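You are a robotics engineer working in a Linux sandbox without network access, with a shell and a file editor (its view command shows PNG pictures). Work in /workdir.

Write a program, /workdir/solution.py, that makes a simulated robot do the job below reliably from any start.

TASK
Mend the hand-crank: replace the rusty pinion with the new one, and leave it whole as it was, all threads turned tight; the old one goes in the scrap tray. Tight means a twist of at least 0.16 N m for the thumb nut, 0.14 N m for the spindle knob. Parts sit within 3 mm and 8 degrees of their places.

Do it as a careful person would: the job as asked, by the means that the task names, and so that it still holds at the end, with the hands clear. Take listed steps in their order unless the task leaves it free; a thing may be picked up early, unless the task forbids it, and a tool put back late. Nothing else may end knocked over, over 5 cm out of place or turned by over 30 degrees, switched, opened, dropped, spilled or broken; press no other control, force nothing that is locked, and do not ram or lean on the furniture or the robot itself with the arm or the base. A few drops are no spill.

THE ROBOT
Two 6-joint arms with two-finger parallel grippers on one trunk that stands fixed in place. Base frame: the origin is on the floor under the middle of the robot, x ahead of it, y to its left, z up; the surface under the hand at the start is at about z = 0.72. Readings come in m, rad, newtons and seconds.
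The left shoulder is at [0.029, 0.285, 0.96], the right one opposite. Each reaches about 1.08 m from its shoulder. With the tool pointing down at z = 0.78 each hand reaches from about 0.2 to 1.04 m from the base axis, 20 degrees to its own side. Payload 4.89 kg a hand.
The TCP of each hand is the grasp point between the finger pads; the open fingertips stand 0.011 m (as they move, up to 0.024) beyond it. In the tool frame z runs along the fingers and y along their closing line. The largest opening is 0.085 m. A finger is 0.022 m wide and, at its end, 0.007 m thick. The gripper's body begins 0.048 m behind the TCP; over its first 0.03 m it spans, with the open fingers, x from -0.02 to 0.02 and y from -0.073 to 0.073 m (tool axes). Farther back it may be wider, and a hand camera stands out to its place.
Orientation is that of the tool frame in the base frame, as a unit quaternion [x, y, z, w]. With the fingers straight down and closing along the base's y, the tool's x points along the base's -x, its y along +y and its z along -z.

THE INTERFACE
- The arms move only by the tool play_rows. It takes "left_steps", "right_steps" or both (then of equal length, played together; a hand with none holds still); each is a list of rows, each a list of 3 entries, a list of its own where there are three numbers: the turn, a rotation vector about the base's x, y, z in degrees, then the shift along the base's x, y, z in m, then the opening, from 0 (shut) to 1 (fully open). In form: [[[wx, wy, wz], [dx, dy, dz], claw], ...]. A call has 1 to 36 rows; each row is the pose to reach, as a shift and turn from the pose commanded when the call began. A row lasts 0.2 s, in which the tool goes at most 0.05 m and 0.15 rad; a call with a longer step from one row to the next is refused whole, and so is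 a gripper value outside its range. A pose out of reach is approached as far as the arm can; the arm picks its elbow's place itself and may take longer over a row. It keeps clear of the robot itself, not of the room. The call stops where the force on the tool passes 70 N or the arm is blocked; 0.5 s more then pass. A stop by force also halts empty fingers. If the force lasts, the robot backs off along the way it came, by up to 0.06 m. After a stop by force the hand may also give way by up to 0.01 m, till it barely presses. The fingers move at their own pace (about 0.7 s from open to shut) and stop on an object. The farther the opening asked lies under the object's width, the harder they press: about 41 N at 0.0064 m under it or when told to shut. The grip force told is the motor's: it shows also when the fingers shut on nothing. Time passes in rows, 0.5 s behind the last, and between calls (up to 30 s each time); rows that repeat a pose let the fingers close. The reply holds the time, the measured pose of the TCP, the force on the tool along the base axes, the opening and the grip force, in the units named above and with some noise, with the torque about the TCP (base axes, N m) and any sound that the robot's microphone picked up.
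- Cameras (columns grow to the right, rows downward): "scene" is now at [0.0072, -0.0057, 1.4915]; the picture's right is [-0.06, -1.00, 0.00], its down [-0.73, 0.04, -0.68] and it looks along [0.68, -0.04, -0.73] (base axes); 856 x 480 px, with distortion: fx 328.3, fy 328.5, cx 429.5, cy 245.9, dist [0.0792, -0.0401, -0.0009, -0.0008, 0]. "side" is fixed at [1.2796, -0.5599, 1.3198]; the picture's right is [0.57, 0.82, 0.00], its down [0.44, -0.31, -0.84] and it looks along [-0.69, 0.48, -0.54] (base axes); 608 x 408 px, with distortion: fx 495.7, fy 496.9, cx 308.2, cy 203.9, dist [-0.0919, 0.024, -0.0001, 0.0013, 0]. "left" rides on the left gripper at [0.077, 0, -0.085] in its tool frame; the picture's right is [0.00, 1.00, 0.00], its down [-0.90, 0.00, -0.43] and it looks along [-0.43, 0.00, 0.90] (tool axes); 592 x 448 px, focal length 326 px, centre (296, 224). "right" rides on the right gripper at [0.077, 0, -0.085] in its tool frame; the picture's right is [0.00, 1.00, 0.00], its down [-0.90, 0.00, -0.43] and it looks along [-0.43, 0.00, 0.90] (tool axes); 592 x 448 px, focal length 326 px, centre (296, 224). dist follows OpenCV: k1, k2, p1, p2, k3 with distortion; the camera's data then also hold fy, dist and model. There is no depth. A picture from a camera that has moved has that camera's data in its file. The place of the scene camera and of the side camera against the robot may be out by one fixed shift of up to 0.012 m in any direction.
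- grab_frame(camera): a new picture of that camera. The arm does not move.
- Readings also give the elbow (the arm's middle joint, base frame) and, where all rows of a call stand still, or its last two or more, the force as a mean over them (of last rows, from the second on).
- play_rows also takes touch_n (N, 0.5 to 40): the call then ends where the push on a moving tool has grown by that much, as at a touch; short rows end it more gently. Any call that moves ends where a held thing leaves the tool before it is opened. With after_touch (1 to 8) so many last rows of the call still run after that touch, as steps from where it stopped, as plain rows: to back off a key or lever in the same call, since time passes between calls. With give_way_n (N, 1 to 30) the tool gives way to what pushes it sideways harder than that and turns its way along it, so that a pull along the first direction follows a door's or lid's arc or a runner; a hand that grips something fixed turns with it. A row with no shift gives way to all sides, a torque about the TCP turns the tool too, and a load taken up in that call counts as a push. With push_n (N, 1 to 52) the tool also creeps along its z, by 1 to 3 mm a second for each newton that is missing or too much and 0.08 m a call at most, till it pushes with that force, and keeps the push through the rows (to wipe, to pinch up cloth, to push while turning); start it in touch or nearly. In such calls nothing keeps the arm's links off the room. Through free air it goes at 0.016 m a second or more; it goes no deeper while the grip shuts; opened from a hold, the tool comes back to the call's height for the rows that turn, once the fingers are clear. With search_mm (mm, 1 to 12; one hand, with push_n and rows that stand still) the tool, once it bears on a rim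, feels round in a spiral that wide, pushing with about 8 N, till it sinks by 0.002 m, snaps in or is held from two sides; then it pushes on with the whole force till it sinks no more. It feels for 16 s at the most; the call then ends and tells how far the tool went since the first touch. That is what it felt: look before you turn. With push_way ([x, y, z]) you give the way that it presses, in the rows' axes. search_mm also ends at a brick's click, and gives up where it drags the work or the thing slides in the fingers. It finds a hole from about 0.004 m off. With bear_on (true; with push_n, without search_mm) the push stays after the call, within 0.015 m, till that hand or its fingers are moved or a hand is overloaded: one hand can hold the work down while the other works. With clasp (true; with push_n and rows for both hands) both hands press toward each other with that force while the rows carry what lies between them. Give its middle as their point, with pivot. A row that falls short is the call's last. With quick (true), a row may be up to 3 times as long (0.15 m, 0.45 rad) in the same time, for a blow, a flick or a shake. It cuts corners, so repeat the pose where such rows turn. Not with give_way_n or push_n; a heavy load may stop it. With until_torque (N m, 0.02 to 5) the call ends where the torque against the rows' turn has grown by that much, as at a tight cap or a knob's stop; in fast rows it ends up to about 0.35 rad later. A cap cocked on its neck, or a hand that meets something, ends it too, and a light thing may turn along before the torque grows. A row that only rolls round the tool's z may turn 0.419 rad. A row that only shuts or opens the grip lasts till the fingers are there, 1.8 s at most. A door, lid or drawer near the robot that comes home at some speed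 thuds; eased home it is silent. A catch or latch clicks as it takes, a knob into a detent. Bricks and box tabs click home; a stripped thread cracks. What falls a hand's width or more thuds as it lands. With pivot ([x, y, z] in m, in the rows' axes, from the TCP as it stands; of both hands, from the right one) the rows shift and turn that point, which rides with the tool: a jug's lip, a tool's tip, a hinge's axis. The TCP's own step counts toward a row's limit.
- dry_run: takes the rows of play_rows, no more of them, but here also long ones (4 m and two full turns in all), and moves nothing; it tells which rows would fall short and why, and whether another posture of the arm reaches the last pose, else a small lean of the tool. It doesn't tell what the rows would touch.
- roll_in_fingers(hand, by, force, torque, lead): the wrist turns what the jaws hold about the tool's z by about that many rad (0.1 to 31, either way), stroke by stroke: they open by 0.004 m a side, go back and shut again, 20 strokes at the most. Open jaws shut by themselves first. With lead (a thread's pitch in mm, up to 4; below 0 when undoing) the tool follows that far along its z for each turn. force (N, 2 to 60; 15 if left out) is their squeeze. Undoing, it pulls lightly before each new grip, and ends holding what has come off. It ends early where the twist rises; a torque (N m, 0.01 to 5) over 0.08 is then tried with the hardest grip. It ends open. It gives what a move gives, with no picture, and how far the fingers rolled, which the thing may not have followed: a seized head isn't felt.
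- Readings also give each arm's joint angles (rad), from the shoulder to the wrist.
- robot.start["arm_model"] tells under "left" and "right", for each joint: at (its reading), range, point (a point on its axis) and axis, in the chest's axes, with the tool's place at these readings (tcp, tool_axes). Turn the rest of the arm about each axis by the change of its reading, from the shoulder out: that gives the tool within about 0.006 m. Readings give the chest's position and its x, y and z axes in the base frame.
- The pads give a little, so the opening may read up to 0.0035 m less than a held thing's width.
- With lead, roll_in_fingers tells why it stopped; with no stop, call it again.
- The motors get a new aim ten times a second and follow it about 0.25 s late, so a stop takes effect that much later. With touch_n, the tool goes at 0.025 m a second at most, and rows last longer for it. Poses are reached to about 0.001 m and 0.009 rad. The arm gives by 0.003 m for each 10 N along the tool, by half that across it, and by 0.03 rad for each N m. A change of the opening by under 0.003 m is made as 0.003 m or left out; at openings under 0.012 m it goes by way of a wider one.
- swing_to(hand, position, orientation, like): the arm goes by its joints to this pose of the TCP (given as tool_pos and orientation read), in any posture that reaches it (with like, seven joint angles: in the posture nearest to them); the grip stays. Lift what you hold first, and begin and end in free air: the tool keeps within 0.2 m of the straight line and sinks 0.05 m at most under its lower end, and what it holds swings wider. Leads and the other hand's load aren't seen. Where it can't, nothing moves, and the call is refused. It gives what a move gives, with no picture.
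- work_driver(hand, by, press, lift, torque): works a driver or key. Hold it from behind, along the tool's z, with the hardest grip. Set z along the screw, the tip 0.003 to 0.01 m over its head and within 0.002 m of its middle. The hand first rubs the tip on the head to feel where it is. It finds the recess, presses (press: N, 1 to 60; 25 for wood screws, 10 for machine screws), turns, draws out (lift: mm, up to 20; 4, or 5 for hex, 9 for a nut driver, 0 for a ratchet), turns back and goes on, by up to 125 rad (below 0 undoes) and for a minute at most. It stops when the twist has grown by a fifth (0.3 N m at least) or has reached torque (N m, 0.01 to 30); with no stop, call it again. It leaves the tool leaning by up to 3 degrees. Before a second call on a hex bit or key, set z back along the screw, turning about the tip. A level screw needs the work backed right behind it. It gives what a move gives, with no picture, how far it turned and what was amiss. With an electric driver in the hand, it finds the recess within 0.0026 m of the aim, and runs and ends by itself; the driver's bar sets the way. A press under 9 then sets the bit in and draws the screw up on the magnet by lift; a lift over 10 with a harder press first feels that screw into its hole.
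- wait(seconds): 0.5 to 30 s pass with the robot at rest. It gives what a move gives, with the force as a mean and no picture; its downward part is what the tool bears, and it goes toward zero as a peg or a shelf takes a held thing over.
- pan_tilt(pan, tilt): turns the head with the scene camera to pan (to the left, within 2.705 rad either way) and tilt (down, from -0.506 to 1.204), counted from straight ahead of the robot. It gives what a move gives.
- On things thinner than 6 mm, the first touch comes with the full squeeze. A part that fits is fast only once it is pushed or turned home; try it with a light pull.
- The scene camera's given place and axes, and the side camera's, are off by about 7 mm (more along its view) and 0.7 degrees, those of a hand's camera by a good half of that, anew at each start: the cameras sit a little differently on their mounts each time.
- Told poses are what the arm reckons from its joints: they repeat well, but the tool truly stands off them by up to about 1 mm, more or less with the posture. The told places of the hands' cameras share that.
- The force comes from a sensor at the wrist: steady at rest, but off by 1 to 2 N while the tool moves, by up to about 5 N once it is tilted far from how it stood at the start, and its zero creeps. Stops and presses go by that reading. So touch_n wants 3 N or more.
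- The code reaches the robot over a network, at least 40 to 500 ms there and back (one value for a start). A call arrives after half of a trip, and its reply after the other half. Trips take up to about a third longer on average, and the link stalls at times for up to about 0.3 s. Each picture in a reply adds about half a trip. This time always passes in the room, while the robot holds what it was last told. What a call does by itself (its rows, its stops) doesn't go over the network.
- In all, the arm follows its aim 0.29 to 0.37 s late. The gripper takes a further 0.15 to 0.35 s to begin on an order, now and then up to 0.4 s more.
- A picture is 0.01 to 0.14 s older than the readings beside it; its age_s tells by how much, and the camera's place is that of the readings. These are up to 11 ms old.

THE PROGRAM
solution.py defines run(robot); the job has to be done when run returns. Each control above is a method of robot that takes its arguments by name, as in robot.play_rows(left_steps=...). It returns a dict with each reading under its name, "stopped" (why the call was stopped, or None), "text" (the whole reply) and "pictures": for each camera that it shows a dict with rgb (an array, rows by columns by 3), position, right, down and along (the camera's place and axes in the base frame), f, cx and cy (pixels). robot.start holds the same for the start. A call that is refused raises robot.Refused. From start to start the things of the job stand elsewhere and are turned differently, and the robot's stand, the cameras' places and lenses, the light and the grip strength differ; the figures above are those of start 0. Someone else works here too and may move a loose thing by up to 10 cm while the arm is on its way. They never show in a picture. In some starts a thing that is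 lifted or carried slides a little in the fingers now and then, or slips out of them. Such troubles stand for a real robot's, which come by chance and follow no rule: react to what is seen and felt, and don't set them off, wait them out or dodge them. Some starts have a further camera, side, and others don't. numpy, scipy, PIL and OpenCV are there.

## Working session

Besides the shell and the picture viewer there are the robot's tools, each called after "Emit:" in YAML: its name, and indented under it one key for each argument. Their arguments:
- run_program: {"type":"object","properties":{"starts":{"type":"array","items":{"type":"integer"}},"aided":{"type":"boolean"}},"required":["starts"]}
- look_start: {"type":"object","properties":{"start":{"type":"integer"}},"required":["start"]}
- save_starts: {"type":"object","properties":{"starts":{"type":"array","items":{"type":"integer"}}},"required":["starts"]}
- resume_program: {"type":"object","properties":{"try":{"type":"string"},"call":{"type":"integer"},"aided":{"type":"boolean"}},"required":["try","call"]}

Start 0 reads:
clock: 0.0
left_tool_pos: [0.6578, 0.1466, 1.0216]
left_orientation: [-0.001, 1.0, 0.0, 0.001]
left_contact_force: [0.0, -0.1, 0.0]
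left_torque: [0.02, 0.0, 0.0]
left_finger_gap: 0.085
left_grasp_force: 0.0
left_joint angles: [0.223, 0.391, 0.0, 1.412, 1.803, 1.571, 0.225]
left_elbow: [0.2159, 0.377, 1.353]
right_tool_pos: [0.4977, -0.2579, 1.0942]
right_orientation: [0.0, 1.0, 0.0, 0.0]
right_contact_force: [-0.2, 0.3, -0.3]
right_torque: [-0.05, -0.02, 0.01]
right_finger_gap: 0.085
right_grasp_force: 0.0
right_joint angles: [0.063, -0.099, 0.0, 1.789, 1.689, 1.571, 0.065]
right_elbow: [0.0179, -0.416, 1.3829]
chest position: [-0.0, -0.0002, 0.9601]
chest axes: [[1.0, 0.0, 0.0], [0.0, 1.0, 0.0], [0.0, 0.0, 1.0]]
head pan, tilt: [-0.061, 0.82]
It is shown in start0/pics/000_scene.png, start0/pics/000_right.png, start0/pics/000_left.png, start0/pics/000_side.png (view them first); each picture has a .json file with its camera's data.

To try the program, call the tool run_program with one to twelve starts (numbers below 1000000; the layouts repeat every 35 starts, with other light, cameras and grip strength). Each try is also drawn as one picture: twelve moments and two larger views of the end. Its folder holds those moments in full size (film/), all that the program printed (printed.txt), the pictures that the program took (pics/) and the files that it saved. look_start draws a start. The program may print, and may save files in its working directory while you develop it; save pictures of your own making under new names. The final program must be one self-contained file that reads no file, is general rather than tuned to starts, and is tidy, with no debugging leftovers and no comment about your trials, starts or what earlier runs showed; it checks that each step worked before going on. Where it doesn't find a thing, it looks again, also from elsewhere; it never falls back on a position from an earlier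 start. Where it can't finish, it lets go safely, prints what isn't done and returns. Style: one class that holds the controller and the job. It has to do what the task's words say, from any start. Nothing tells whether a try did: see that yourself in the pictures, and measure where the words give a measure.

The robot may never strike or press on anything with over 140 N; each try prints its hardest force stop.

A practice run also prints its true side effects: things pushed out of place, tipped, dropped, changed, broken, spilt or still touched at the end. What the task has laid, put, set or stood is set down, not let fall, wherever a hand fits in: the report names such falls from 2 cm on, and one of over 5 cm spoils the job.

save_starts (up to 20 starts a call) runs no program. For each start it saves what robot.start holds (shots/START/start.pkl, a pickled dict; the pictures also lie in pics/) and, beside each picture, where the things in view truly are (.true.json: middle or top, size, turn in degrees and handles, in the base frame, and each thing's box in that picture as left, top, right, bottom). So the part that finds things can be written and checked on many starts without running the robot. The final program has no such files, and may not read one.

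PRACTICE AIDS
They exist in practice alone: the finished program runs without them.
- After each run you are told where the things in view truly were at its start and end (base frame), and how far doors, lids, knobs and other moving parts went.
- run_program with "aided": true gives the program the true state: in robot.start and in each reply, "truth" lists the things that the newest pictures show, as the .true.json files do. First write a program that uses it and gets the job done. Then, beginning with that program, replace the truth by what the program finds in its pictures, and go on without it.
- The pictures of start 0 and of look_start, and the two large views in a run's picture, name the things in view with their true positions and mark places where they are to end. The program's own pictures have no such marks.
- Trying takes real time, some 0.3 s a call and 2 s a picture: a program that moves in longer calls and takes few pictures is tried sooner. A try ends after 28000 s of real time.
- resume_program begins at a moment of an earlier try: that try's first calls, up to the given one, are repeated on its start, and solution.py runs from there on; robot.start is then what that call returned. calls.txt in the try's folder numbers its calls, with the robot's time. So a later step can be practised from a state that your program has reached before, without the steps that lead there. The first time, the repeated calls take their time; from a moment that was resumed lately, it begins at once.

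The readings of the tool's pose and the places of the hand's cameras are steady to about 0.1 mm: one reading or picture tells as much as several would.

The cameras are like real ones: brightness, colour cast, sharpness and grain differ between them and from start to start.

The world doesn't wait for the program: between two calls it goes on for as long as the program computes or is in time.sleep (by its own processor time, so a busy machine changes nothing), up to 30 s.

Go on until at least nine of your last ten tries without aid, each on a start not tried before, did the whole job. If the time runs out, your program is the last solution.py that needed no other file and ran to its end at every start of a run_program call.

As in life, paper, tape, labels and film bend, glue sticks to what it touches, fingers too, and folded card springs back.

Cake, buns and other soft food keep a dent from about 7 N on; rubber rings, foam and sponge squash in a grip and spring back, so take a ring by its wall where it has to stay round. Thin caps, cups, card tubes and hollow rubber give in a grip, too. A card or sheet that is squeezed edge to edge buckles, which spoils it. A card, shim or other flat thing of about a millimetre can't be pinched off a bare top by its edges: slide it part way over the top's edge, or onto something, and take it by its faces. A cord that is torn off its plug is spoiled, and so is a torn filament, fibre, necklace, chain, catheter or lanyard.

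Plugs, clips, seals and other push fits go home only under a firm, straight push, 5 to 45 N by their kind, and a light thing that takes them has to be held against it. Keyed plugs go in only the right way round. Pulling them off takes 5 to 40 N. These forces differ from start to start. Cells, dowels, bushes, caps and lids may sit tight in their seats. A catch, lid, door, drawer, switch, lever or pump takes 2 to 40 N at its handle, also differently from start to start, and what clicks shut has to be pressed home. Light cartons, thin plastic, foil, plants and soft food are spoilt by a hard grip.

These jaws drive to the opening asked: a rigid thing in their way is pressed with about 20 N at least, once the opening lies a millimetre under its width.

```bash
cd /workdir; ls -laR . | head -50; for f in start0/pics/*.json; do echo $f; cat $f; echo; done; nproc; free -g; python3 -c "import cv2, scipy, numpy; print(cv2.__version__, scipy.__version__, numpy.__version__)"
```

```text
.:
total 16
drwxr-xr-x  4 agent agent 4096 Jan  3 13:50 .
drwxr-xr-x 22 root  root  4096 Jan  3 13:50 ..
drwxr-xr-x  2 agent agent 4096 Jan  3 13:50 pics
drwxr-xr-x  3 agent agent 4096 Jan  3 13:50 start0

./pics:
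total 8
drwxr-xr-x 2 agent agent 4096 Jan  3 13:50 .
drwxr-xr-x 4 agent agent 4096 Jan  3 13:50 ..

./start0:
total 12
drwxr-xr-x 3 agent agent 4096 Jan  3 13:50 .
drwxr-xr-x 4 agent agent 4096 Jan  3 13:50 ..
drwxr-xr-x 2 agent agent 4096 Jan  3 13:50 pics

./start0/pics:
total 1708
drwxr-xr-x 2 agent agent   4096 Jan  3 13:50 .
drwxr-xr-x 3 agent agent   4096 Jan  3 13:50 ..
-rw-r--r-- 1 agent agent    195 Jan  1  1970 000_left.json
-rw-r--r-- 1 agent agent 345091 Jan  1  1970 000_left.png
-rw-r--r-- 1 agent agent    198 Jan  1  1970 000_right.json
-rw-r--r-- 1 agent agent 389997 Jan  1  1970 000_right.png
-rw-r--r-- 1 agent agent    280 Jan  1  1970 000_scene.json
-rw-r--r-- 1 agent agent 594050 Jan  1  1970 000_scene.png
-rw-r--r-- 1 agent agent    273 Jan  1  1970 000_side.json
-rw-r--r-- 1 agent agent 383075 Jan  1  1970 000_side.png
start0/pics/000_left.json
{"position": [0.58, 0.1459, 1.1061], "right": [-0.0007, 1.0, -0.0016], "down": [0.9022, 0.0013, 0.4313], "along": [0.4313, -0.0012, -0.9022], "f": 325.9, "cx": 296.0, "cy": 224.0, "age_s": 0.039}
start0/pics/000_right.json
{"position": [0.4211, -0.2584, 1.1789], "right": [0.0011, 1.0, -0.0008], "down": [0.9029, -0.0007, 0.4299], "along": [0.4299, -0.0011, -0.9029], "f": 325.9, "cx": 296.0, "cy": 224.0, "age_s": 0.039}
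start0/pics/000_scene.json
{"position": [0.0072, -0.0057, 1.4915], "right": [-0.0606, -0.9982, 0.0], "down": [-0.7297, 0.0443, -0.6823], "along": [0.6811, -0.0414, -0.7311], "f": 328.3, "cx": 429.5, "cy": 245.9, "fy": 328.5, "dist": [0.0792, -0.0401, -0.0009, -0.0008, 0], "model": "radial", "age_s": 0.024}
start0/pics/000_side.json
{"position": [1.2796, -0.5599, 1.3198], "right": [0.57, 0.8217, 0.0], "down": [0.441, -0.3059, -0.8437], "along": [-0.6933, 0.4809, -0.5367], "f": 495.7, "cx": 308.2, "cy": 203.9, "fy": 496.9, "dist": [-0.0919, 0.024, -0.0001, 0.0013, 0], "model": "radial", "age_s": 0.058}
2
               total        used        free      shared  buff/cache   available
Mem:               3           0           3           0           0           3
Swap:              0           0           0
4.12.0 1.16.1 2.3.5
```

View /workdir/start0/pics/000_scene.png

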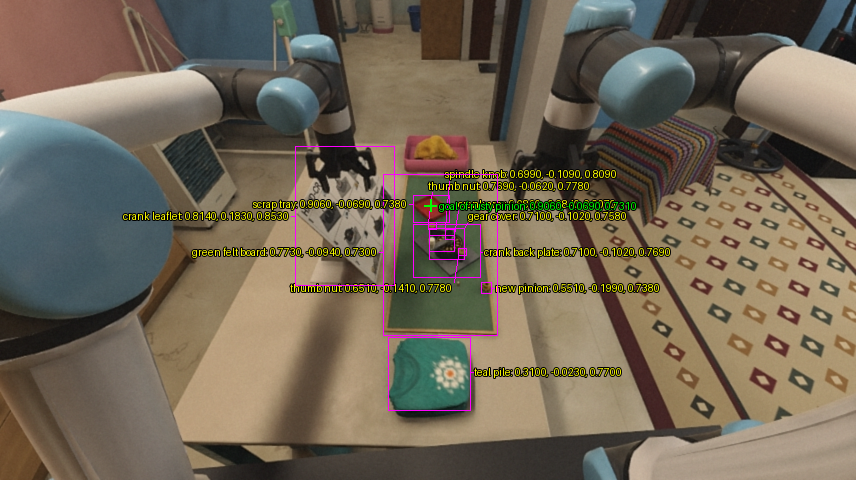

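View /workdir/start0/pics/000_right.png

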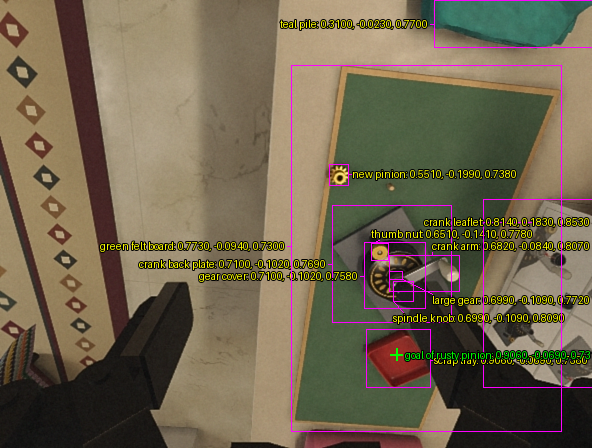

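View /workdir/start0/pics/000_left.png

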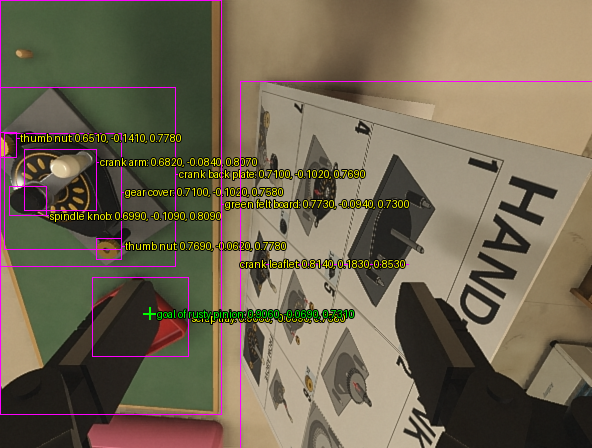

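View /workdir/start0/pics/000_side.png

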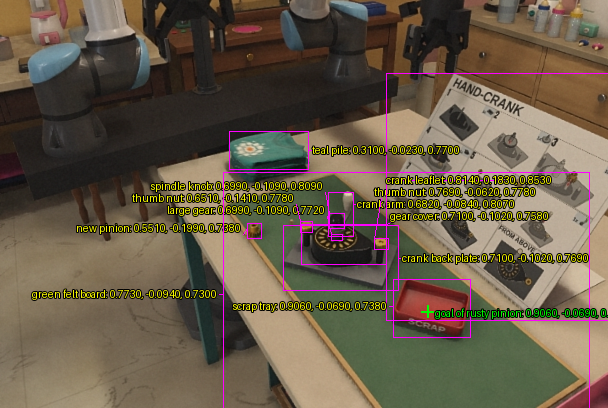

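Emit:
save_starts:
  starts: [0,1,2,3,4,5,6,7,8,9,10,11,12,13,14,15,16,17,18,19]

```text
shots/0: start.pkl, pics/000_scene.true.json, pics/000_right.true.json, pics/000_left.true.json, pics/000_side.true.json
shots/1: start.pkl, pics/000_scene.true.json, pics/000_right.true.json, pics/000_left.true.json, pics/000_side.true.json
shots/2: start.pkl, pics/000_scene.true.json, pics/000_right.true.json, pics/000_left.true.json, pics/000_side.true.json
shots/3: start.pkl, pics/000_scene.true.json, pics/000_right.true.json, pics/000_left.true.json, pics/000_side.true.json
shots/4: start.pkl, pics/000_scene.true.json, pics/000_right.true.json, pics/000_left.true.json, pics/000_side.true.json
shots/5: start.pkl, pics/000_scene.true.json, pics/000_right.true.json, pics/000_left.true.json, pics/000_side.true.json
shots/6: start.pkl, pics/000_scene.true.json, pics/000_right.true.json, pics/000_left.true.json, pics/000_side.true.json
shots/7: start.pkl, pics/000_scene.true.json, pics/000_right.true.json, pics/000_left.true.json, pics/000_side.true.json
shots/8: start.pkl, pics/000_scene.true.json, pics/000_right.true.json, pics/000_left.true.json, pics/000_side.true.json
shots/9: start.pkl, pics/000_scene.true.json, pics/000_right.true.json, pics/000_left.true.json, pics/000_side.true.json
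shots/10: start.pkl, pics/000_scene.true.json, pics/000_right.true.json, pics/000_left.true.json, pics/000_side.true.json
shots/11: start.pkl, pics/000_scene.true.json, pics/000_right.true.json, pics/000_left.true.json, pics/000_side.true.json
shots/12: start.pkl, pics/000_scene.true.json, pics/000_right.true.json, pics/000_left.true.json, pics/000_side.true.json
shots/13: start.pkl, pics/000_scene.true.json, pics/000_right.true.json, pics/000_left.true.json, pics/000_side.true.json
shots/14: start.pkl, pics/000_scene.true.json, pics/000_right.true.json, pics/000_left.true.json, pics/000_side.true.json
shots/15: start.pkl, pics/000_scene.true.json, pics/000_right.true.json, pics/000_left.true.json, pics/000_side.true.json
shots/16: start.pkl, pics/000_scene.true.json, pics/000_right.true.json, pics/000_left.true.json, pics/000_side.true.json
shots/17: start.pkl, pics/000_scene.true.json, pics/000_right.true.json, pics/000_left.true.json, pics/000_side.true.json
shots/18: start.pkl, pics/000_scene.true.json, pics/000_right.true.json, pics/000_left.true.json, pics/000_side.true.json
shots/19: start.pkl, pics/000_scene.true.json, pics/000_right.true.json, pics/000_left.true.json, pics/000_side.true.json
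```

```bash
cd /workdir; ls -R shots | head -40; cat shots/0/pics/*side*.true.json
```

```text
shots:
0
1
10
11
12
13
14
15
16
17
18
19
2
3
4
5
6
7
8
9

shots/0:
pics
start.pkl

shots/0/pics:
000_left.json
000_left.png
000_left.true.json
000_right.json
000_right.png
000_right.true.json
000_scene.json
000_scene.png
000_scene.true.json
000_side.json
000_side.png
000_side.true.json

{"time_s": 0.0, "things": [{"name": "crank back plate", "centre": [0.71, -0.102, 0.769], "size": [0.186, 0.12, 0.084], "yaw": 34.0, "tilt": 0, "foot_top_z": [0.727, 0.811], "box": [283, 225, 398, 290]}, {"name": "large gear", "centre": [0.699, -0.109, 0.772], "size": [0.075, 0.075, 0.058], "yaw": 34.0, "tilt": 0, "foot_top_z": [0.743, 0.801], "box": [331, 234, 342, 240]}, {"name": "new pinion", "centre": [0.551, -0.199, 0.738], "size": [0.027, 0.027, 0.023], "yaw": 106.0, "tilt": 0, "foot_top_z": [0.727, 0.75], "box": [247, 223, 261, 238]}, {"name": "gear cover", "centre": [0.71, -0.102, 0.758], "size": [0.162, 0.088, 0.029], "yaw": 34.0, "tilt": 0, "foot_top_z": [0.743, 0.772], "box": [301, 224, 386, 264]}, {"name": "crank arm", "centre": [0.682, -0.084, 0.807], "size": [0.031, 0.09, 0.044], "yaw": 34.0, "tilt": 1, "foot_top_z": [0.784, 0.83], "box": [328, 192, 353, 236]}, {"name": "thumb nut", "centre": [0.651, -0.141, 0.778], "size": [0.024, 0.024, 0.012], "yaw": 34.0, "tilt": 0, "foot_top_z": [0.772, 0.784], "box": [300, 221, 312, 232]}, {"name": "thumb nut", "centre": [0.769, -0.062, 0.778], "size": [0.024, 0.024, 0.012], "yaw": 34.0, "tilt": 0, "foot_top_z": [0.772, 0.784], "box": [374, 238, 388, 249]}, {"name": "spindle knob", "centre": [0.699, -0.109, 0.809], "size": [0.028, 0.028, 0.015], "yaw": 34.0, "tilt": 0, "foot_top_z": [0.802, 0.817], "box": [329, 213, 344, 228]}, {"name": "scrap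 tray", "top": [0.906, -0.069, 0.731], "size": [0.1, 0.075], "yaw": 33.0}, {"name": "crank leaflet", "centre": [0.814, 0.183, 0.853], "size": [0.42, 0.193, 0.265], "yaw": -7.0, "tilt": 0, "foot_top_z": [0.72, 0.985], "box": [386, 73, 623, 320]}, {"name": "green felt board", "centre": [0.773, -0.094, 0.73], "size": [0.7, 0.29, 0.021], "yaw": -6.0, "tilt": 0, "foot_top_z": [0.72, 0.741], "box": [223, 172, 589, 420]}, {"name": "scrap tray", "centre": [0.906, -0.069, 0.738], "size": [0.11, 0.085, 0.022], "yaw": 33.0, "tilt": 0, "foot_top_z": [0.727, 0.749], "box": [393, 279, 470, 337]}, {"name": "teal pile", "centre": [0.31, -0.023, 0.77], "size": [0.163, 0.178, 0.02], "yaw": -6.0, "tilt": 0, "foot_top_z": [0.76, 0.78], "box": [229, 131, 308, 169]}]}
```

Emit:
save_starts:
  starts: [20,21,22,23,24,25,26,27,28,29,30,31,32,33,34,35,36,37,38,39]

```text
shots/20: start.pkl, pics/000_scene.true.json, pics/000_right.true.json, pics/000_left.true.json, pics/000_side.true.json
shots/21: start.pkl, pics/000_scene.true.json, pics/000_right.true.json, pics/000_left.true.json, pics/000_side.true.json
shots/22: start.pkl, pics/000_scene.true.json, pics/000_right.true.json, pics/000_left.true.json, pics/000_side.true.json
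shots/23: start.pkl, pics/000_scene.true.json, pics/000_right.true.json, pics/000_left.true.json, pics/000_side.true.json
shots/24: start.pkl, pics/000_scene.true.json, pics/000_right.true.json, pics/000_left.true.json, pics/000_side.true.json
shots/25: start.pkl, pics/000_scene.true.json, pics/000_right.true.json, pics/000_left.true.json, pics/000_side.true.json
shots/26: start.pkl, pics/000_scene.true.json, pics/000_right.true.json, pics/000_left.true.json, pics/000_side.true.json
shots/27: start.pkl, pics/000_scene.true.json, pics/000_right.true.json, pics/000_left.true.json, pics/000_side.true.json
shots/28: start.pkl, pics/000_scene.true.json, pics/000_right.true.json, pics/000_left.true.json, pics/000_side.true.json
shots/29: start.pkl, pics/000_scene.true.json, pics/000_right.true.json, pics/000_left.true.json, pics/000_side.true.json
shots/30: start.pkl, pics/000_scene.true.json, pics/000_right.true.json, pics/000_left.true.json, pics/000_side.true.json
shots/31: start.pkl, pics/000_scene.true.json, pics/000_right.true.json, pics/000_left.true.json, pics/000_side.true.json
shots/32: start.pkl, pics/000_scene.true.json, pics/000_right.true.json, pics/000_left.true.json, pics/000_side.true.json
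shots/33: start.pkl, pics/000_scene.true.json, pics/000_right.true.json, pics/000_left.true.json, pics/000_side.true.json
shots/34: start.pkl, pics/000_scene.true.json, pics/000_right.true.json, pics/000_left.true.json, pics/000_side.true.json
shots/35: start.pkl, pics/000_scene.true.json, pics/000_right.true.json, pics/000_left.true.json, pics/000_side.true.json
shots/36: start.pkl, pics/000_scene.true.json, pics/000_right.true.json, pics/000_left.true.json, pics/000_side.true.json
shots/37: start.pkl, pics/000_scene.true.json, pics/000_right.true.json, pics/000_left.true.json, pics/000_side.true.json
shots/38: start.pkl, pics/000_scene.true.json, pics/000_right.true.json, pics/000_left.true.json, pics/000_side.true.json
shots/39: start.pkl, pics/000_scene.true.json, pics/000_right.true.json, pics/000_left.true.json, pics/000_side.true.json
```

```bash
cd /workdir; cat > dump.py <<'E'
import json,glob,pickle,sys
for s in range(40):
    T={}
    for f in glob.glob(f'shots/{s}/pics/*.true.json'):
        for t in json.load(open(f))['things']:
            k=(t['name'],tuple(t.get('centre',t.get('top'))))
            T[k]=t
    st=pickle.load(open(f'shots/{s}/start.pkl','rb'))
    print('==',s,list(st['pictures']),st['left_tool_pos'],st['right_tool_pos'])
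    for k,t in sorted(T.items()):
        if 'top' in t: continue
        print('   ',t['name'],t['centre'],t['size'],t['yaw'],t.get('tilt'),t['foot_top_z'])
E
python3 dump.py | head -150; python3 -c "
import pickle
st=pickle.load(open('shots/0/start.pkl','rb'))
for k,v in st.items():
    if k!='pictures': print(k,v)
for k,v in st['pictures'].items(): print(k,{a:b for a,b in v.items() if a!='rgb'})
"
```

```text
== 0 ['scene', 'right', 'left', 'side'] [0.6578, 0.1466, 1.0216] [0.4977, -0.2579, 1.0942]
    crank arm [0.682, -0.084, 0.807] [0.031, 0.09, 0.044] 34.0 1 [0.784, 0.83]
    crank back plate [0.71, -0.102, 0.769] [0.186, 0.12, 0.084] 34.0 0 [0.727, 0.811]
    crank leaflet [0.814, 0.183, 0.853] [0.42, 0.193, 0.265] -7.0 0 [0.72, 0.985]
    gear cover [0.71, -0.102, 0.758] [0.162, 0.088, 0.029] 34.0 0 [0.743, 0.772]
    green felt board [0.773, -0.094, 0.73] [0.7, 0.29, 0.021] -6.0 0 [0.72, 0.741]
    large gear [0.699, -0.109, 0.772] [0.075, 0.075, 0.058] 34.0 0 [0.743, 0.801]
    new pinion [0.551, -0.199, 0.738] [0.027, 0.027, 0.023] 106.0 0 [0.727, 0.75]
    scrap tray [0.906, -0.069, 0.738] [0.11, 0.085, 0.022] 33.0 0 [0.727, 0.749]
    spindle knob [0.699, -0.109, 0.809] [0.028, 0.028, 0.015] 34.0 0 [0.802, 0.817]
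    teal pile [0.31, -0.023, 0.77] [0.163, 0.178, 0.02] -6.0 0 [0.76, 0.78]
    thumb nut [0.651, -0.141, 0.778] [0.024, 0.024, 0.012] 34.0 0 [0.772, 0.784]
    thumb nut [0.769, -0.062, 0.778] [0.024, 0.024, 0.012] 34.0 0 [0.772, 0.784]
== 1 ['scene', 'right', 'left', 'side'] [0.5525, 0.0966, 1.0291] [0.6289, -0.3817, 1.0669]
    crank arm [0.662, -0.105, 0.807] [0.031, 0.09, 0.044] 0.0 1 [0.784, 0.83]
    crank back plate [0.675, -0.135, 0.769] [0.186, 0.12, 0.084] 0.0 0 [0.727, 0.811]
    crank leaflet [0.705, 0.17, 0.853] [0.42, 0.193, 0.265] 3.0 0 [0.72, 0.985]
    folded baby t-shirt [0.253, -0.075, 0.75] [0.163, 0.178, 0.02] -1.0 0 [0.738, 0.762]
    gear cover [0.675, -0.135, 0.758] [0.162, 0.088, 0.029] 0.0 0 [0.743, 0.772]
    green felt board [0.719, -0.117, 0.73] [0.7, 0.29, 0.021] -2.0 0 [0.72, 0.741]
    large gear [0.662, -0.135, 0.772] [0.075, 0.075, 0.058] 0.0 0 [0.743, 0.801]
    new pinion [0.509, -0.201, 0.738] [0.027, 0.027, 0.023] -172.0 0 [0.727, 0.75]
    spindle knob [0.662, -0.135, 0.809] [0.028, 0.028, 0.015] 0.0 0 [0.802, 0.817]
    teal pile [0.251, -0.082, 0.77] [0.163, 0.178, 0.02] -2.0 0 [0.76, 0.78]
    thumb nut [0.604, -0.135, 0.778] [0.024, 0.024, 0.012] 0.0 0 [0.772, 0.784]
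    thumb nut [0.746, -0.135, 0.778] [0.024, 0.024, 0.012] 0.0 0 [0.772, 0.784]
== 2 ['scene', 'right', 'left', 'side'] [0.5827, 0.2428, 1.0111] [0.6725, -0.2652, 1.0273]
    crank arm [0.811, 0.06, 0.807] [0.031, 0.09, 0.044] 0.0 1 [0.784, 0.83]
    crank back plate [0.824, 0.029, 0.769] [0.186, 0.12, 0.084] 0.0 0 [0.727, 0.811]
    crank leaflet [0.943, 0.266, 0.853] [0.42, 0.193, 0.265] -3.0 0 [0.72, 0.985]
    folded baby t-shirt [0.394, 0.039, 0.73] [0.163, 0.178, 0.02] -5.0 0 [0.718, 0.742]
    folded baby t-shirt [0.396, 0.043, 0.75] [0.163, 0.178, 0.02] -4.0 0 [0.738, 0.762]
    gear cover [0.824, 0.029, 0.758] [0.162, 0.088, 0.029] 0.0 0 [0.743, 0.772]
    green felt board [0.859, -0.021, 0.73] [0.7, 0.29, 0.021] -4.0 0 [0.72, 0.741]
    large gear [0.811, 0.029, 0.772] [0.075, 0.075, 0.058] 0.0 0 [0.743, 0.801]
    new pinion [0.669, -0.071, 0.738] [0.027, 0.027, 0.023] 157.0 0 [0.727, 0.75]
    spindle knob [0.811, 0.029, 0.809] [0.028, 0.028, 0.015] 0.0 0 [0.802, 0.817]
    teal pile [0.393, 0.036, 0.77] [0.163, 0.178, 0.02] -4.0 0 [0.76, 0.78]
    thumb nut [0.753, 0.029, 0.778] [0.024, 0.024, 0.012] 0.0 0 [0.772, 0.784]
    thumb nut [0.895, 0.029, 0.778] [0.024, 0.024, 0.012] 0.0 0 [0.772, 0.784]
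== 3 ['scene', 'right', 'left', 'side'] [0.6779, 0.2582, 1.0436] [0.5789, -0.26, 1.0745]
    crank arm [0.666, 0.014, 0.807] [0.031, 0.09, 0.044] 18.0 1 [0.784, 0.83]
    crank back plate [0.688, -0.01, 0.769] [0.186, 0.12, 0.084] 18.0 0 [0.727, 0.811]
    crank leaflet [0.682, 0.253, 0.853] [0.42, 0.193, 0.265] 10.0 0 [0.72, 0.985]
    gear cover [0.688, -0.01, 0.758] [0.162, 0.088, 0.029] 18.0 0 [0.743, 0.772]
    green felt board [0.753, -0.033, 0.73] [0.7, 0.29, 0.021] 4.0 0 [0.72, 0.741]
    large gear [0.676, -0.015, 0.772] [0.075, 0.075, 0.058] 18.0 0 [0.743, 0.801]
    new pinion [0.551, -0.076, 0.738] [0.027, 0.027, 0.023] -41.0 0 [0.727, 0.75]
    spindle knob [0.676, -0.015, 0.809] [0.028, 0.028, 0.015] 18.0 0 [0.802, 0.817]
    thumb nut [0.621, -0.033, 0.778] [0.024, 0.024, 0.012] 18.0 0 [0.772, 0.784]
    thumb nut [0.755, 0.012, 0.778] [0.024, 0.024, 0.012] 18.0 0 [0.772, 0.784]
== 4 ['scene', 'right', 'left', 'side'] [0.5391, 0.154, 1.0698] [0.5943, -0.2157, 1.0699]
    crank arm [0.858, -0.023, 0.807] [0.031, 0.09, 0.044] -99.0 1 [0.784, 0.83]
    crank back plate [0.826, -0.031, 0.769] [0.186, 0.12, 0.084] -99.0 0 [0.727, 0.811]
    gear cover [0.826, -0.031, 0.758] [0.162, 0.088, 0.029] -99.0 0 [0.743, 0.772]
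    large gear [0.828, -0.018, 0.772] [0.075, 0.075, 0.058] -99.0 0 [0.743, 0.801]
    new pinion [0.769, 0.217, 0.738] [0.027, 0.027, 0.023] -30.0 0 [0.727, 0.75]
    scrap tray [0.805, -0.205, 0.738] [0.11, 0.085, 0.022] -96.0 0 [0.727, 0.749]
    spindle knob [0.828, -0.018, 0.809] [0.028, 0.028, 0.015] -99.0 0 [0.802, 0.817]
    thumb nut [0.814, -0.101, 0.778] [0.024, 0.024, 0.012] -99.0 0 [0.772, 0.784]
    thumb nut [0.838, 0.039, 0.778] [0.024, 0.024, 0.012] -99.0 0 [0.772, 0.784]
== 5 ['scene', 'right', 'left', 'side'] [0.658, 0.3972, 1.0816] [0.5519, -0.1001, 1.008]
    crank arm [0.821, 0.149, 0.807] [0.031, 0.09, 0.044] -4.0 1 [0.784, 0.83]
    crank back plate [0.831, 0.118, 0.769] [0.186, 0.12, 0.084] -4.0 0 [0.727, 0.811]
    crank leaflet [0.713, 0.376, 0.853] [0.42, 0.193, 0.265] 6.0 0 [0.72, 0.985]
    folded baby t-shirt [0.337, 0.068, 0.73] [0.163, 0.178, 0.02] 5.0 0 [0.718, 0.742]
    folded baby t-shirt [0.338, 0.072, 0.75] [0.163, 0.178, 0.02] 6.0 0 [0.738, 0.762]
    gear cover [0.831, 0.118, 0.758] [0.162, 0.088, 0.029] -4.0 0 [0.743, 0.772]
    green felt board [0.805, 0.087, 0.73] [0.7, 0.29, 0.021] 6.0 0 [0.72, 0.741]
    large gear [0.819, 0.119, 0.772] [0.075, 0.075, 0.058] -4.0 0 [0.743, 0.801]
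    new pinion [0.611, 0.046, 0.738] [0.027, 0.027, 0.023] -173.0 0 [0.727, 0.75]
    spindle knob [0.819, 0.119, 0.809] [0.028, 0.028, 0.015] -4.0 0 [0.802, 0.817]
    teal pile [0.337, 0.065, 0.77] [0.163, 0.178, 0.02] 6.0 0 [0.76, 0.78]
    thumb nut [0.761, 0.123, 0.778] [0.024, 0.024, 0.012] -4.0 0 [0.772, 0.784]
    thumb nut [0.902, 0.113, 0.778] [0.024, 0.024, 0.012] -4.0 0 [0.772, 0.784]
== 6 ['scene', 'right', 'left', 'side'] [0.5461, 0.1258, 1.0505] [0.5858, -0.3407, 1.0372]
    crank arm [0.82, -0.023, 0.807] [0.031, 0.09, 0.044] -20.0 1 [0.784, 0.83]
    crank back plate [0.822, -0.056, 0.769] [0.186, 0.12, 0.084] -20.0 0 [0.727, 0.811]
    crank leaflet [0.798, 0.248, 0.853] [0.42, 0.193, 0.265] 4.0 0 [0.72, 0.985]
    folded baby t-shirt [0.331, -0.016, 0.73] [0.163, 0.178, 0.02] 1.0 0 [0.718, 0.742]
    folded baby t-shirt [0.332, -0.011, 0.75] [0.163, 0.178, 0.02] 2.0 0 [0.738, 0.762]
    gear cover [0.822, -0.056, 0.758] [0.162, 0.088, 0.029] -20.0 0 [0.743, 0.772]
    green felt board [0.8, -0.028, 0.73] [0.7, 0.29, 0.021] 2.0 0 [0.72, 0.741]
    large gear [0.809, -0.051, 0.772] [0.075, 0.075, 0.058] -20.0 0 [0.743, 0.801]
    new pinion [0.678, -0.157, 0.738] [0.027, 0.027, 0.023] -63.0 0 [0.727, 0.75]
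    spindle knob [0.809, -0.051, 0.809] [0.028, 0.028, 0.015] -20.0 0 [0.802, 0.817]
    teal pile [0.331, -0.018, 0.77] [0.163, 0.178, 0.02] 2.0 0 [0.76, 0.78]
    thumb nut [0.755, -0.031, 0.778] [0.024, 0.024, 0.012] -20.0 0 [0.772, 0.784]
    thumb nut [0.888, -0.08, 0.778] [0.024, 0.024, 0.012] -20.0 0 [0.772, 0.784]
== 7 ['scene', 'right', 'left', 'side'] [0.6683, 0.181, 1.0177] [0.6637, -0.3753, 1.0728]
    crank arm [0.711, -0.074, 0.807] [0.031, 0.09, 0.044] 19.0 1 [0.784, 0.83]
    crank back plate [0.733, -0.099, 0.769] [0.186, 0.12, 0.084] 19.0 0 [0.727, 0.811]
    crank leaflet [0.768, 0.151, 0.853] [0.42, 0.193, 0.265] -4.0 0 [0.72, 0.985]
    gear cover [0.733, -0.099, 0.758] [0.162, 0.088, 0.029] 19.0 0 [0.743, 0.772]
    green felt board [0.776, -0.136, 0.73] [0.7, 0.29, 0.021] -1.0 0 [0.72, 0.741]
    large gear [0.72, -0.103, 0.772] [0.075, 0.075, 0.058] 19.0 0 [0.743, 0.801]
    new pinion [0.591, -0.238, 0.738] [0.027, 0.027, 0.023] -136.0 0 [0.727, 0.75]
    spindle knob [0.72, -0.103, 0.809] [0.028, 0.028, 0.015] 19.0 0 [0.802, 0.817]
    thumb nut [0.666, -0.122, 0.778] [0.024, 0.024, 0.012] 19.0 0 [0.772, 0.784]
    thumb nut [0.8, -0.076, 0.778] [0.024, 0.024, 0.012] 19.0 0 [0.772, 0.784]
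== 8 ['scene', 'right', 'left', 'side'] [0.5776, 0.1754, 1.0393] [0.6721, -0.4119, 1.0766]
    crank arm [0.748, -0.033, 0.807] [0.031, 0.09, 0.044] -1.0 1 [0.784, 0.83]
    crank back plate [0.761, -0.064, 0.769] [0.186, 0.12, 0.084] -1.0 0 [0.727, 0.811]
    crank leaflet [0.899, 0.239, 0.853] [0.42, 0.193, 0.265] -6.0 0 [0.72, 0.985]
    folded baby t-shirt [0.319, -0.012, 0.73] [0.163, 0.178, 0.02] -2.0 0 [0.718, 0.742]
    folded baby t-shirt [0.321, -0.007, 0.75] [0.163, 0.178, 0.02] -1.0 0 [0.738, 0.762]
    gear cover [0.761, -0.064, 0.758] [0.162, 0.088, 0.029] -1.0 0 [0.743, 0.772]
    green felt board [0.785, -0.056, 0.73] [0.7, 0.29, 0.021] -2.0 0 [0.72, 0.741]
    large gear [0.748, -0.063, 0.772] [0.075, 0.075, 0.058] -1.0 0 [0.743, 0.801]
    new pinion [0.656, -0.156, 0.738] [0.027, 0.027, 0.023] -179.0 0 [0.727, 0.75]
    spindle knob [0.748, -0.063, 0.809] [0.028, 0.028, 0.015] -1.0 0 [0.802, 0.817]
    teal pile [0.319, -0.014, 0.77] [0.163, 0.178, 0.02] -2.0 0 [0.76, 0.78]
    thumb nut [0.69, -0.063, 0.778] [0.024, 0.024, 0.012] -1.0 0 [0.772, 0.784]
    thumb nut [0.832, -0.065, 0.778] [0.024, 0.024, 0.012] -1.0 0 [0.772, 0.784]
== 9 ['scene', 'right', 'left', 'side'] [0.6605, 0.1398, 1.0072] [0.5978, -0.2825, 1.0575]
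    crank arm [0.807, -0.039, 0.807] [0.031, 0.09, 0.044] -26.0 1 [0.784, 0.83]
    crank back plate [0.805, -0.072, 0.769] [0.186, 0.12, 0.084] -26.0 0 [0.727, 0.811]
    crank leaflet [0.858, 0.239, 0.853] [0.42, 0.193, 0.265] -6.0 0 [0.72, 0.985]
    folded baby t-shirt [0.322, 0.001, 0.75] [0.163, 0.178, 0.02] -2.0 0 [0.738, 0.762]
    gear cover [0.805, -0.072, 0.758] [0.162, 0.088, 0.029] -26.0 0 [0.743, 0.772]
    green felt board [0.787, -0.046, 0.73] [0.7, 0.29, 0.021] -2.0 0 [0.72, 0.741]
    large gear [0.794, -0.066, 0.772] [0.075, 0.075, 0.058] -26.0 0 [0.743, 0.801]
    new pinion [0.639, -0.077, 0.738] [0.027, 0.027, 0.023] -140.0 0 [0.727, 0.75]
    spindle knob [0.794, -0.066, 0.809] [0.028, 0.028, 0.015] -26.0 0 [0.802, 0.817]
    teal pile [0.32, -0.006, 0.77] [0.163, 0.178, 0.02] -2.0 0 [0.76, 0.78]
    thumb nut [0.741, -0.041, 0.778] [0.024, 0.024, 0.012] -26.0 0 [0.772, 0.784]
    thumb nut [0.87, -0.103, 0.778] [0.024, 0.024, 0.012] -26.0 0 [0.772, 0.784]
== 10 ['scene', 'right', 'left', 'side'] [0.5554, 0.3585, 1.0726] [0.5496, -0.1131, 1.0591]
    crank arm [0.852, 0.214, 0.807] [0.031, 0.09, 0.044] -23.0 1 [0.784, 0.83]
    crank back plate [0.852, 0.181, 0.769] [0.186, 0.12, 0.084] -23.0 0 [0.727, 0.811]
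    crank leaflet [0.78, 0.423, 0.853] [0.42, 0.193, 0.265] 9.0 0 [0.72, 0.985]
    folded baby t-shirt [0.387, 0.126, 0.73] [0.163, 0.178, 0.02] 5.0 0 [0.718, 0.742]
    folded baby t-shirt [0.389, 0.131, 0.75] [0.163, 0.178, 0.02] 6.0 0 [0.738, 0.762]
    gear cover [0.852, 0.181, 0.758] [0.162, 0.088, 0.029] -23.0 0 [0.743, 0.772]
    large gear [0.84, 0.186, 0.772] [0.075, 0.075, 0.058] -23.0 0 [0.743, 0.801]
    new pinion [0.699, 0.068, 0.738] [0.027, 0.027, 0.023] 146.0 0 [0.727, 0.75]
    spindle knob [0.84, 0.186, 0.809] [0.028, 0.028, 0.015] -23.0 0 [0.802, 0.817]
    teal pile [0.387, 0.124, 0.77] [0.163, 0.178, 0.02] 6.0 0 [0.76, 0.78]
    thumb nut [0.786, 0.209, 0.778] [0.024, 0.024, 0.012] -23.0 0 [0.772, 0.784]
    thumb nut [0.917, 0.154, 0.778] [0.024, 0.024, 0.012] -23.0 0 [0.772, 0.784]
== 11 ['scene', 'right', 'left', 'side'] [0.611, 0.2928, 1.0899] [0.5109, -0.2302, 1.0263]
    crank arm [0.773, 0.081, 0.807] [0.031, 0.09, 0.044] -41.0 1 [0.784, 0.83]
    crank back plate [0.763, 0.049, 0.769] [0.186, 0.12, 0.084] -41.0 0 [0.727, 0.811]
    folded baby t-shirt [0.804, 0.479, 0.73] [0.163, 0.178, 0.02] -90.0 0 [0.718, 0.742]
    folded baby t-shirt [0.808, 0.477, 0.75] [0.163, 0.178, 0.02] -89.0 0 [0.738, 0.762]
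    gear cover [0.763, 0.049, 0.758] [0.162, 0.088, 0.029] -41.0 0 [0.743, 0.772]
    large gear [0.753, 0.058, 0.772] [0.075, 0.075, 0.058] -41.0 0 [0.743, 0.801]
    new pinion [0.639, 0.21, 0.738] [0.027, 0.027, 0.023] 135.0 0 [0.727, 0.75]
    scrap tray [0.726, -0.191, 0.738] [0.11, 0.085, 0.022] -89.0 0 [0.727, 0.749]
    spindle knob [0.753, 0.058, 0.809] [0.028, 0.028, 0.015] -41.0 0 [0.802, 0.817]
stopped None
text clock: 0.0
left_tool_pos: [0.6578, 0.1466, 1.0216]
left_orientation: [-0.001, 1.0, 0.0, 0.001]
left_contact_force: [0.0, -0.1, 0.0]
left_torque: [0.02, 0.0, 0.0]
left_finger_gap: 0.085
left_grasp_force: 0.0
left_joint angles: [0.223, 0.391, 0.0, 1.412, 1.803, 1.571, 0.225]
left_elbow: [0.2159, 0.377, 1.353]
right_tool_pos: [0.4977, -0.2579, 1.0942]
right_orientation: [0.0, 1.0, 0.0, 0.0]
right_contact_force: [-0.2, 0.3, -0.3]
right_torque: [-0.05, -0.02, 0.01]
right_finger_gap: 0.085
right_grasp_force: 0.0
right_joint angles: [0.063, -0.099, 0.0, 1.789, 1.689, 1.571, 0.065]
right_elbow: [0.0179, -0.416, 1.3829]
chest position: [-0.0, -0.0002, 0.9601]
chest axes: [[1.0, 0.0, 0.0], [0.0, 1.0, 0.0], [0.0, 0.0, 1.0]]
head pan, tilt: [-0.061, 0.82]
clock 0.0
left_tool_pos [0.6578, 0.1466, 1.0216]
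left_orientation [-0.001, 1.0, 0.0, 0.001]
left_contact_force [0.0, -0.1, 0.0]
left_torque [0.02, 0.0, 0.0]
left_finger_gap 0.085
left_grasp_force 0.0
left_joint angles [0.223, 0.391, 0.0, 1.412, 1.803, 1.571, 0.225]
left_elbow [0.2159, 0.377, 1.353]
right_tool_pos [0.4977, -0.2579, 1.0942]
right_orientation [0.0, 1.0, 0.0, 0.0]
right_contact_force [-0.2, 0.3, -0.3]
right_torque [-0.05, -0.02, 0.01]
right_finger_gap 0.085
right_grasp_force 0.0
right_joint angles [0.063, -0.099, 0.0, 1.789, 1.689, 1.571, 0.065]
right_elbow [0.0179, -0.416, 1.3829]
chest position [-0.0, -0.0002, 0.9601]
chest axes [[1.0, 0.0, 0.0], [0.0, 1.0, 0.0], [0.0, 0.0, 1.0]]
head pan, tilt [-0.061, 0.82]
arm_model {'left': {'at': [0.22375, 0.39008, 0.00017, 1.4118, 1.80362, 1.5708, 0.22497], 'range': [[-2.96706, 2.96706], [-1.65806, 1.95477], [0.0, 0.0], [0.03491, 2.86234], [-1.15192, 4.76475], [-2.96706, 2.96706], [-3.05433, 3.05433]], 'point': [[0.06, 0.42, 0.0], [0.0294, 0.2854, 0.0], [0.0294, 0.2854, 0.0], [0.2161, 0.3773, 0.3931], [0.5881, 0.2926, 0.3032], [0.5599, 0.1688, 0.3032], [0.6576, 0.1465, 0.2034]], 'axis': [[0.0, 0.0, -1.0], [0.2219, 0.9751, 0.0], [0.0, 0.0, 0.0], [0.2219, 0.9751, 0.0], [-0.2219, -0.9751, 0.0], [0.9751, -0.2219, 0.0017], [-0.0016, 0.0004, 1.0]], 'slides': [False, False, False, False, False, False, False], 'tcp': [0.6578, 0.1465, 0.0614], 'tool_axes': [[-1.0, -0.0012, -0.0016], [-0.0012, 1.0, -0.0004], [0.0016, -0.0004, -1.0]]}, 'right': {'at': [0.06353, -0.09931, 0.0, 1.78949, 1.69018, 1.57062, 0.06405], 'range': [[-2.96706, 2.96706], [-1.65806, 1.95477], [0.0, 0.0], [0.03491, 2.86234], [-1.15192, 4.76475], [-2.96706, 2.96706], [-3.05433, 3.05433]], 'point': [[0.06, -0.42, 0.0], [0.0512, -0.2823, 0.0], [0.0512, -0.2823, 0.0], [0.0175, -0.4157, 0.4229], [0.406, -0.391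, 0.3762], [0.3979, -0.2643, 0.3762], [0.4977, -0.2579, 0.2762]], 'axis': [[0.0, 0.0, 1.0], [-0.0634, 0.998, 0.0], [0.0, 0.0, 0.0], [-0.0634, 0.998, 0.0], [0.0634, -0.998, 0.0], [-0.998, -0.0634, 0.0001], [-0.0001, 0.0001, -1.0]], 'slides': [False, False, False, False, False, False, False], 'tcp': [0.4977, -0.2579, 0.1341], 'tool_axes': [[-1.0, 0.0006, 0.0001], [0.0006, 1.0, 0.0001], [-0.0001, 0.0001, -1.0]]}}
scene {'position': array([ 0.0072, -0.0057,  1.4915]), 'right': array([-0.0606, -0.9982,  0.    ]), 'down': array([-0.7297,  0.0443, -0.6823]), 'along': array([ 0.6811, -0.0414, -0.7311]), 'f': 328.3, 'cx': 429.5, 'cy': 245.9, 'fy': 328.5, 'dist': array([ 0.0792, -0.0401, -0.0009, -0.0008,  0.    ]), 'model': 'radial', 'age_s': 0.024}
right {'position': array([ 0.4211, -0.2584,  1.1789]), 'right': array([ 1.1e-03,  1.0e+00, -8.0e-04]), 'down': array([ 9.029e-01, -7.000e-04,  4.299e-01]), 'along': array([ 0.4299, -0.0011, -0.9029]), 'f': 325.9, 'cx': 296.0, 'cy': 224.0, 'age_s': 0.039}
left {'position': array([0.58  , 0.1459, 1.1061]), 'right': array([-7.0e-04,  1.0e+00, -1.6e-03]), 'down': array([0.9022, 0.0013, 0.4313]), 'along': array([ 0.4313, -0.0012, -0.9022]), 'f': 325.9, 'cx': 296.0, 'cy': 224.0, 'age_s': 0.039}
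side {'position': array([ 1.2796, -0.5599,  1.3198]), 'right': array([0.57  , 0.8217, 0.    ]), 'down': array([ 0.441 , -0.3059, -0.8437]), 'along': array([-0.6933,  0.4809, -0.5367]), 'f': 495.7, 'cx': 308.2, 'cy': 203.9, 'fy': 496.9, 'dist': array([-0.0919,  0.024 , -0.0001,  0.0013,  0.    ]), 'model': 'radial', 'age_s': 0.058}Traceback (most recent call last):
  File "/workdir/dump.py", line 12, in <module>
    print('   ',t['name'],t['centre'],t['size'],t['yaw'],t.get('tilt'),t['foot_top_z'])
                                      ~^^^^^^^^
KeyError: 'size'
```

```bash
cd /workdir; cat > dump.py <<'E'
import json,glob,pickle,sys,numpy as np
for s in range(40):
    T={}
    for f in glob.glob(f'shots/{s}/pics/*.true.json'):
        for t in json.load(open(f))['things']:
            if 'centre' not in t: continue
            T[t['name']]=t
    st=pickle.load(open(f'shots/{s}/start.pkl','rb'))
    def g(n):
        if n not in T: return '-'
        t=T[n]; return '(%.2f %.2f y%4.0f)'%(t['centre'][0],t['centre'][1],t.get('yaw',999))
    extra=[n for n in T if n not in ('crank arm','crank back plate','crank leaflet','gear cover','green felt board','large gear','new pinion','scrap tray','spindle knob','thumb nut','teal pile','folded baby t-shirt')]
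    print(s,len(st['pictures']),'plate',g('crank back plate'),'pin',g('new pinion'),'tray',g('scrap tray'),'leaf',g('crank leaflet'),'board',g('green felt board'),T['crank back plate']['foot_top_z'] if 'crank back plate' in T else None, extra)
E
python3 dump.py
python3 - <<'E'
import cv2,numpy as np
for k in range(2):
    ims=[]
    for s in range(k*18,k*18+18):
        im=cv2.imread(f'/workdir/shots/{s}/pics/000_scene.png')
        h,w=im.shape[:2]
        im=cv2.resize(im[:, w//2-260:w//2+260],(347,320))
        cv2.putText(im,str(s),(5,20),0,0.7,(0,255,255),2)
        ims.append(im)
    cv2.imwrite(f'/workdir/m{k}.png',np.vstack([np.hstack(ims[i*6:i*6+6]) for i in range(3)]))
E
```

```text
0 4 plate (0.71 -0.10 y  34) pin (0.55 -0.20 y 106) tray (0.91 -0.07 y  33) leaf (0.81 0.18 y  -7) board (0.77 -0.09 y  -6) [0.727, 0.811] []
1 4 plate (0.68 -0.14 y   0) pin (0.51 -0.20 y-172) tray - leaf (0.70 0.17 y   3) board (0.72 -0.12 y  -2) [0.727, 0.811] []
2 4 plate (0.82 0.03 y   0) pin (0.67 -0.07 y 157) tray - leaf (0.94 0.27 y  -3) board (0.86 -0.02 y  -4) [0.727, 0.811] []
3 4 plate (0.69 -0.01 y  18) pin (0.55 -0.08 y -41) tray - leaf (0.68 0.25 y  10) board (0.75 -0.03 y   4) [0.727, 0.811] []
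4 4 plate (0.83 -0.03 y -99) pin (0.77 0.22 y -30) tray (0.81 -0.20 y -96) leaf - board - [0.727, 0.811] []
5 4 plate (0.83 0.12 y  -4) pin (0.61 0.05 y-173) tray - leaf (0.71 0.38 y   6) board (0.81 0.09 y   6) [0.727, 0.811] []
6 4 plate (0.82 -0.06 y -20) pin (0.68 -0.16 y -63) tray - leaf (0.80 0.25 y   4) board (0.80 -0.03 y   2) [0.727, 0.811] []
7 4 plate (0.73 -0.10 y  19) pin (0.59 -0.24 y-136) tray - leaf (0.77 0.15 y  -4) board (0.78 -0.14 y  -1) [0.727, 0.811] []
8 4 plate (0.76 -0.06 y  -1) pin (0.66 -0.16 y-179) tray - leaf (0.90 0.24 y  -6) board (0.79 -0.06 y  -2) [0.727, 0.811] []
9 4 plate (0.81 -0.07 y -26) pin (0.64 -0.08 y-140) tray - leaf (0.86 0.24 y  -6) board (0.79 -0.05 y  -2) [0.727, 0.811] []
10 4 plate (0.85 0.18 y -23) pin (0.70 0.07 y 146) tray - leaf (0.78 0.42 y   9) board - [0.727, 0.811] []
11 4 plate (0.76 0.05 y -41) pin (0.64 0.21 y 135) tray (0.73 -0.19 y -89) leaf - board - [0.727, 0.811] []
12 4 plate (0.85 0.07 y   9) pin (0.66 -0.10 y -96) tray - leaf (0.90 0.33 y   2) board - [0.727, 0.811] []
13 4 plate (0.71 0.06 y -79) pin (0.61 0.21 y  13) tray (0.70 -0.18 y -85) leaf - board (0.74 0.02 y -85) [0.727, 0.811] []
14 4 plate (0.74 -0.19 y  30) pin (0.59 -0.24 y  -6) tray - leaf (0.80 0.09 y  -2) board - [0.727, 0.811] []
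15 4 plate (0.80 0.16 y   7) pin (0.66 -0.01 y -80) tray - leaf (0.89 0.37 y   3) board - [0.727, 0.811] []
16 4 plate (0.82 0.10 y -76) pin (0.70 0.13 y-165) tray (0.75 -0.14 y -85) leaf - board - [0.727, 0.811] []
17 4 plate (0.75 -0.06 y  40) pin (0.60 -0.19 y -73) tray - leaf (0.79 0.24 y  -6) board (0.80 -0.04 y  -1) [0.727, 0.811] []
18 4 plate (0.71 -0.06 y  37) pin (0.56 -0.12 y  -1) tray - leaf (0.82 0.22 y   3) board - [0.727, 0.811] []
19 4 plate (0.83 0.07 y -97) pin (0.70 0.12 y 130) tray - leaf - board - [0.727, 0.811] []
20 4 plate (0.78 -0.07 y  -6) pin (0.58 -0.14 y -14) tray - leaf (0.77 0.26 y  -3) board (0.78 -0.02 y  -1) [0.727, 0.811] []
21 4 plate (0.74 0.01 y  18) pin (0.58 -0.18 y   2) tray - leaf (0.70 0.24 y   8) board (0.78 -0.03 y   5) [0.727, 0.811] []
22 4 plate (0.72 0.05 y -83) pin (0.58 0.18 y -52) tray (0.66 -0.17 y -88) leaf - board - [0.727, 0.811] ['yellow baby t-shirt', 'pink washing basket']
23 4 plate (0.82 0.02 y   5) pin (0.67 -0.21 y 121) tray - leaf (0.89 0.24 y   1) board - [0.727, 0.811] []
24 4 plate (0.83 -0.10 y   7) pin (0.62 -0.18 y  47) tray - leaf (0.81 0.22 y   1) board (0.83 -0.06 y  -2) [0.727, 0.811] []
25 4 plate (0.77 -0.03 y   2) pin (0.64 -0.13 y-132) tray - leaf (0.80 0.22 y  -5) board (0.79 -0.07 y  -3) [0.727, 0.811] []
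26 4 plate (0.65 0.06 y -85) pin (0.64 0.20 y  76) tray (0.67 -0.21 y -86) leaf - board (0.72 -0.01 y -86) [0.727, 0.811] []
27 4 plate (0.81 0.03 y -10) pin (0.64 -0.12 y-104) tray - leaf (0.74 0.30 y  -4) board (0.79 0.00 y   7) [0.727, 0.811] []
28 4 plate (0.79 -0.10 y  17) pin (0.59 -0.14 y  79) tray - leaf (0.82 0.15 y  -7) board (0.77 -0.13 y  -6) [0.727, 0.811] []
29 4 plate (0.59 -0.08 y  -4) pin (0.77 -0.16 y  -8) tray - leaf (0.82 0.15 y  -6) board (0.77 -0.13 y  -3) [0.727, 0.811] []
30 4 plate (0.75 -0.09 y -15) pin (0.59 -0.16 y 163) tray - leaf (0.85 0.23 y  -6) board (0.80 -0.05 y  -4) [0.727, 0.811] []
31 4 plate (0.79 -0.02 y -18) pin (0.66 -0.15 y 175) tray - leaf (0.73 0.26 y  -2) board - [0.727, 0.811] []
32 4 plate (0.81 0.10 y -86) pin (0.62 0.14 y-100) tray (0.74 -0.14 y -26) leaf - board - [0.727, 0.811] []
33 4 plate (0.68 -0.08 y -27) pin (0.55 -0.23 y -21) tray - leaf (0.69 0.17 y  -8) board - [0.727, 0.811] []
34 4 plate (0.73 -0.04 y  41) pin (0.56 -0.16 y 145) tray - leaf (0.65 0.24 y   0) board (0.74 -0.05 y   3) [0.727, 0.811] []
35 4 plate (0.71 -0.10 y  34) pin (0.55 -0.20 y 106) tray - leaf (0.81 0.18 y  -7) board - [0.727, 0.811] []
36 4 plate (0.68 -0.14 y   0) pin (0.51 -0.20 y-172) tray (0.87 -0.08 y -82) leaf (0.70 0.17 y   3) board (0.72 -0.12 y  -2) [0.727, 0.811] []
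37 4 plate (0.82 0.03 y   0) pin (0.67 -0.07 y 157) tray - leaf (0.94 0.27 y  -3) board (0.86 -0.02 y  -4) [0.727, 0.811] []
38 4 plate (0.69 -0.01 y  18) pin (0.55 -0.08 y -41) tray (0.96 -0.08 y   4) leaf (0.68 0.25 y  10) board (0.75 -0.03 y   4) [0.727, 0.811] []
39 4 plate (0.83 -0.03 y -99) pin (0.77 0.22 y -30) tray (0.81 -0.20 y -96) leaf - board - [0.727, 0.811] ['yellow baby t-shirt', 'pink washing basket']
```

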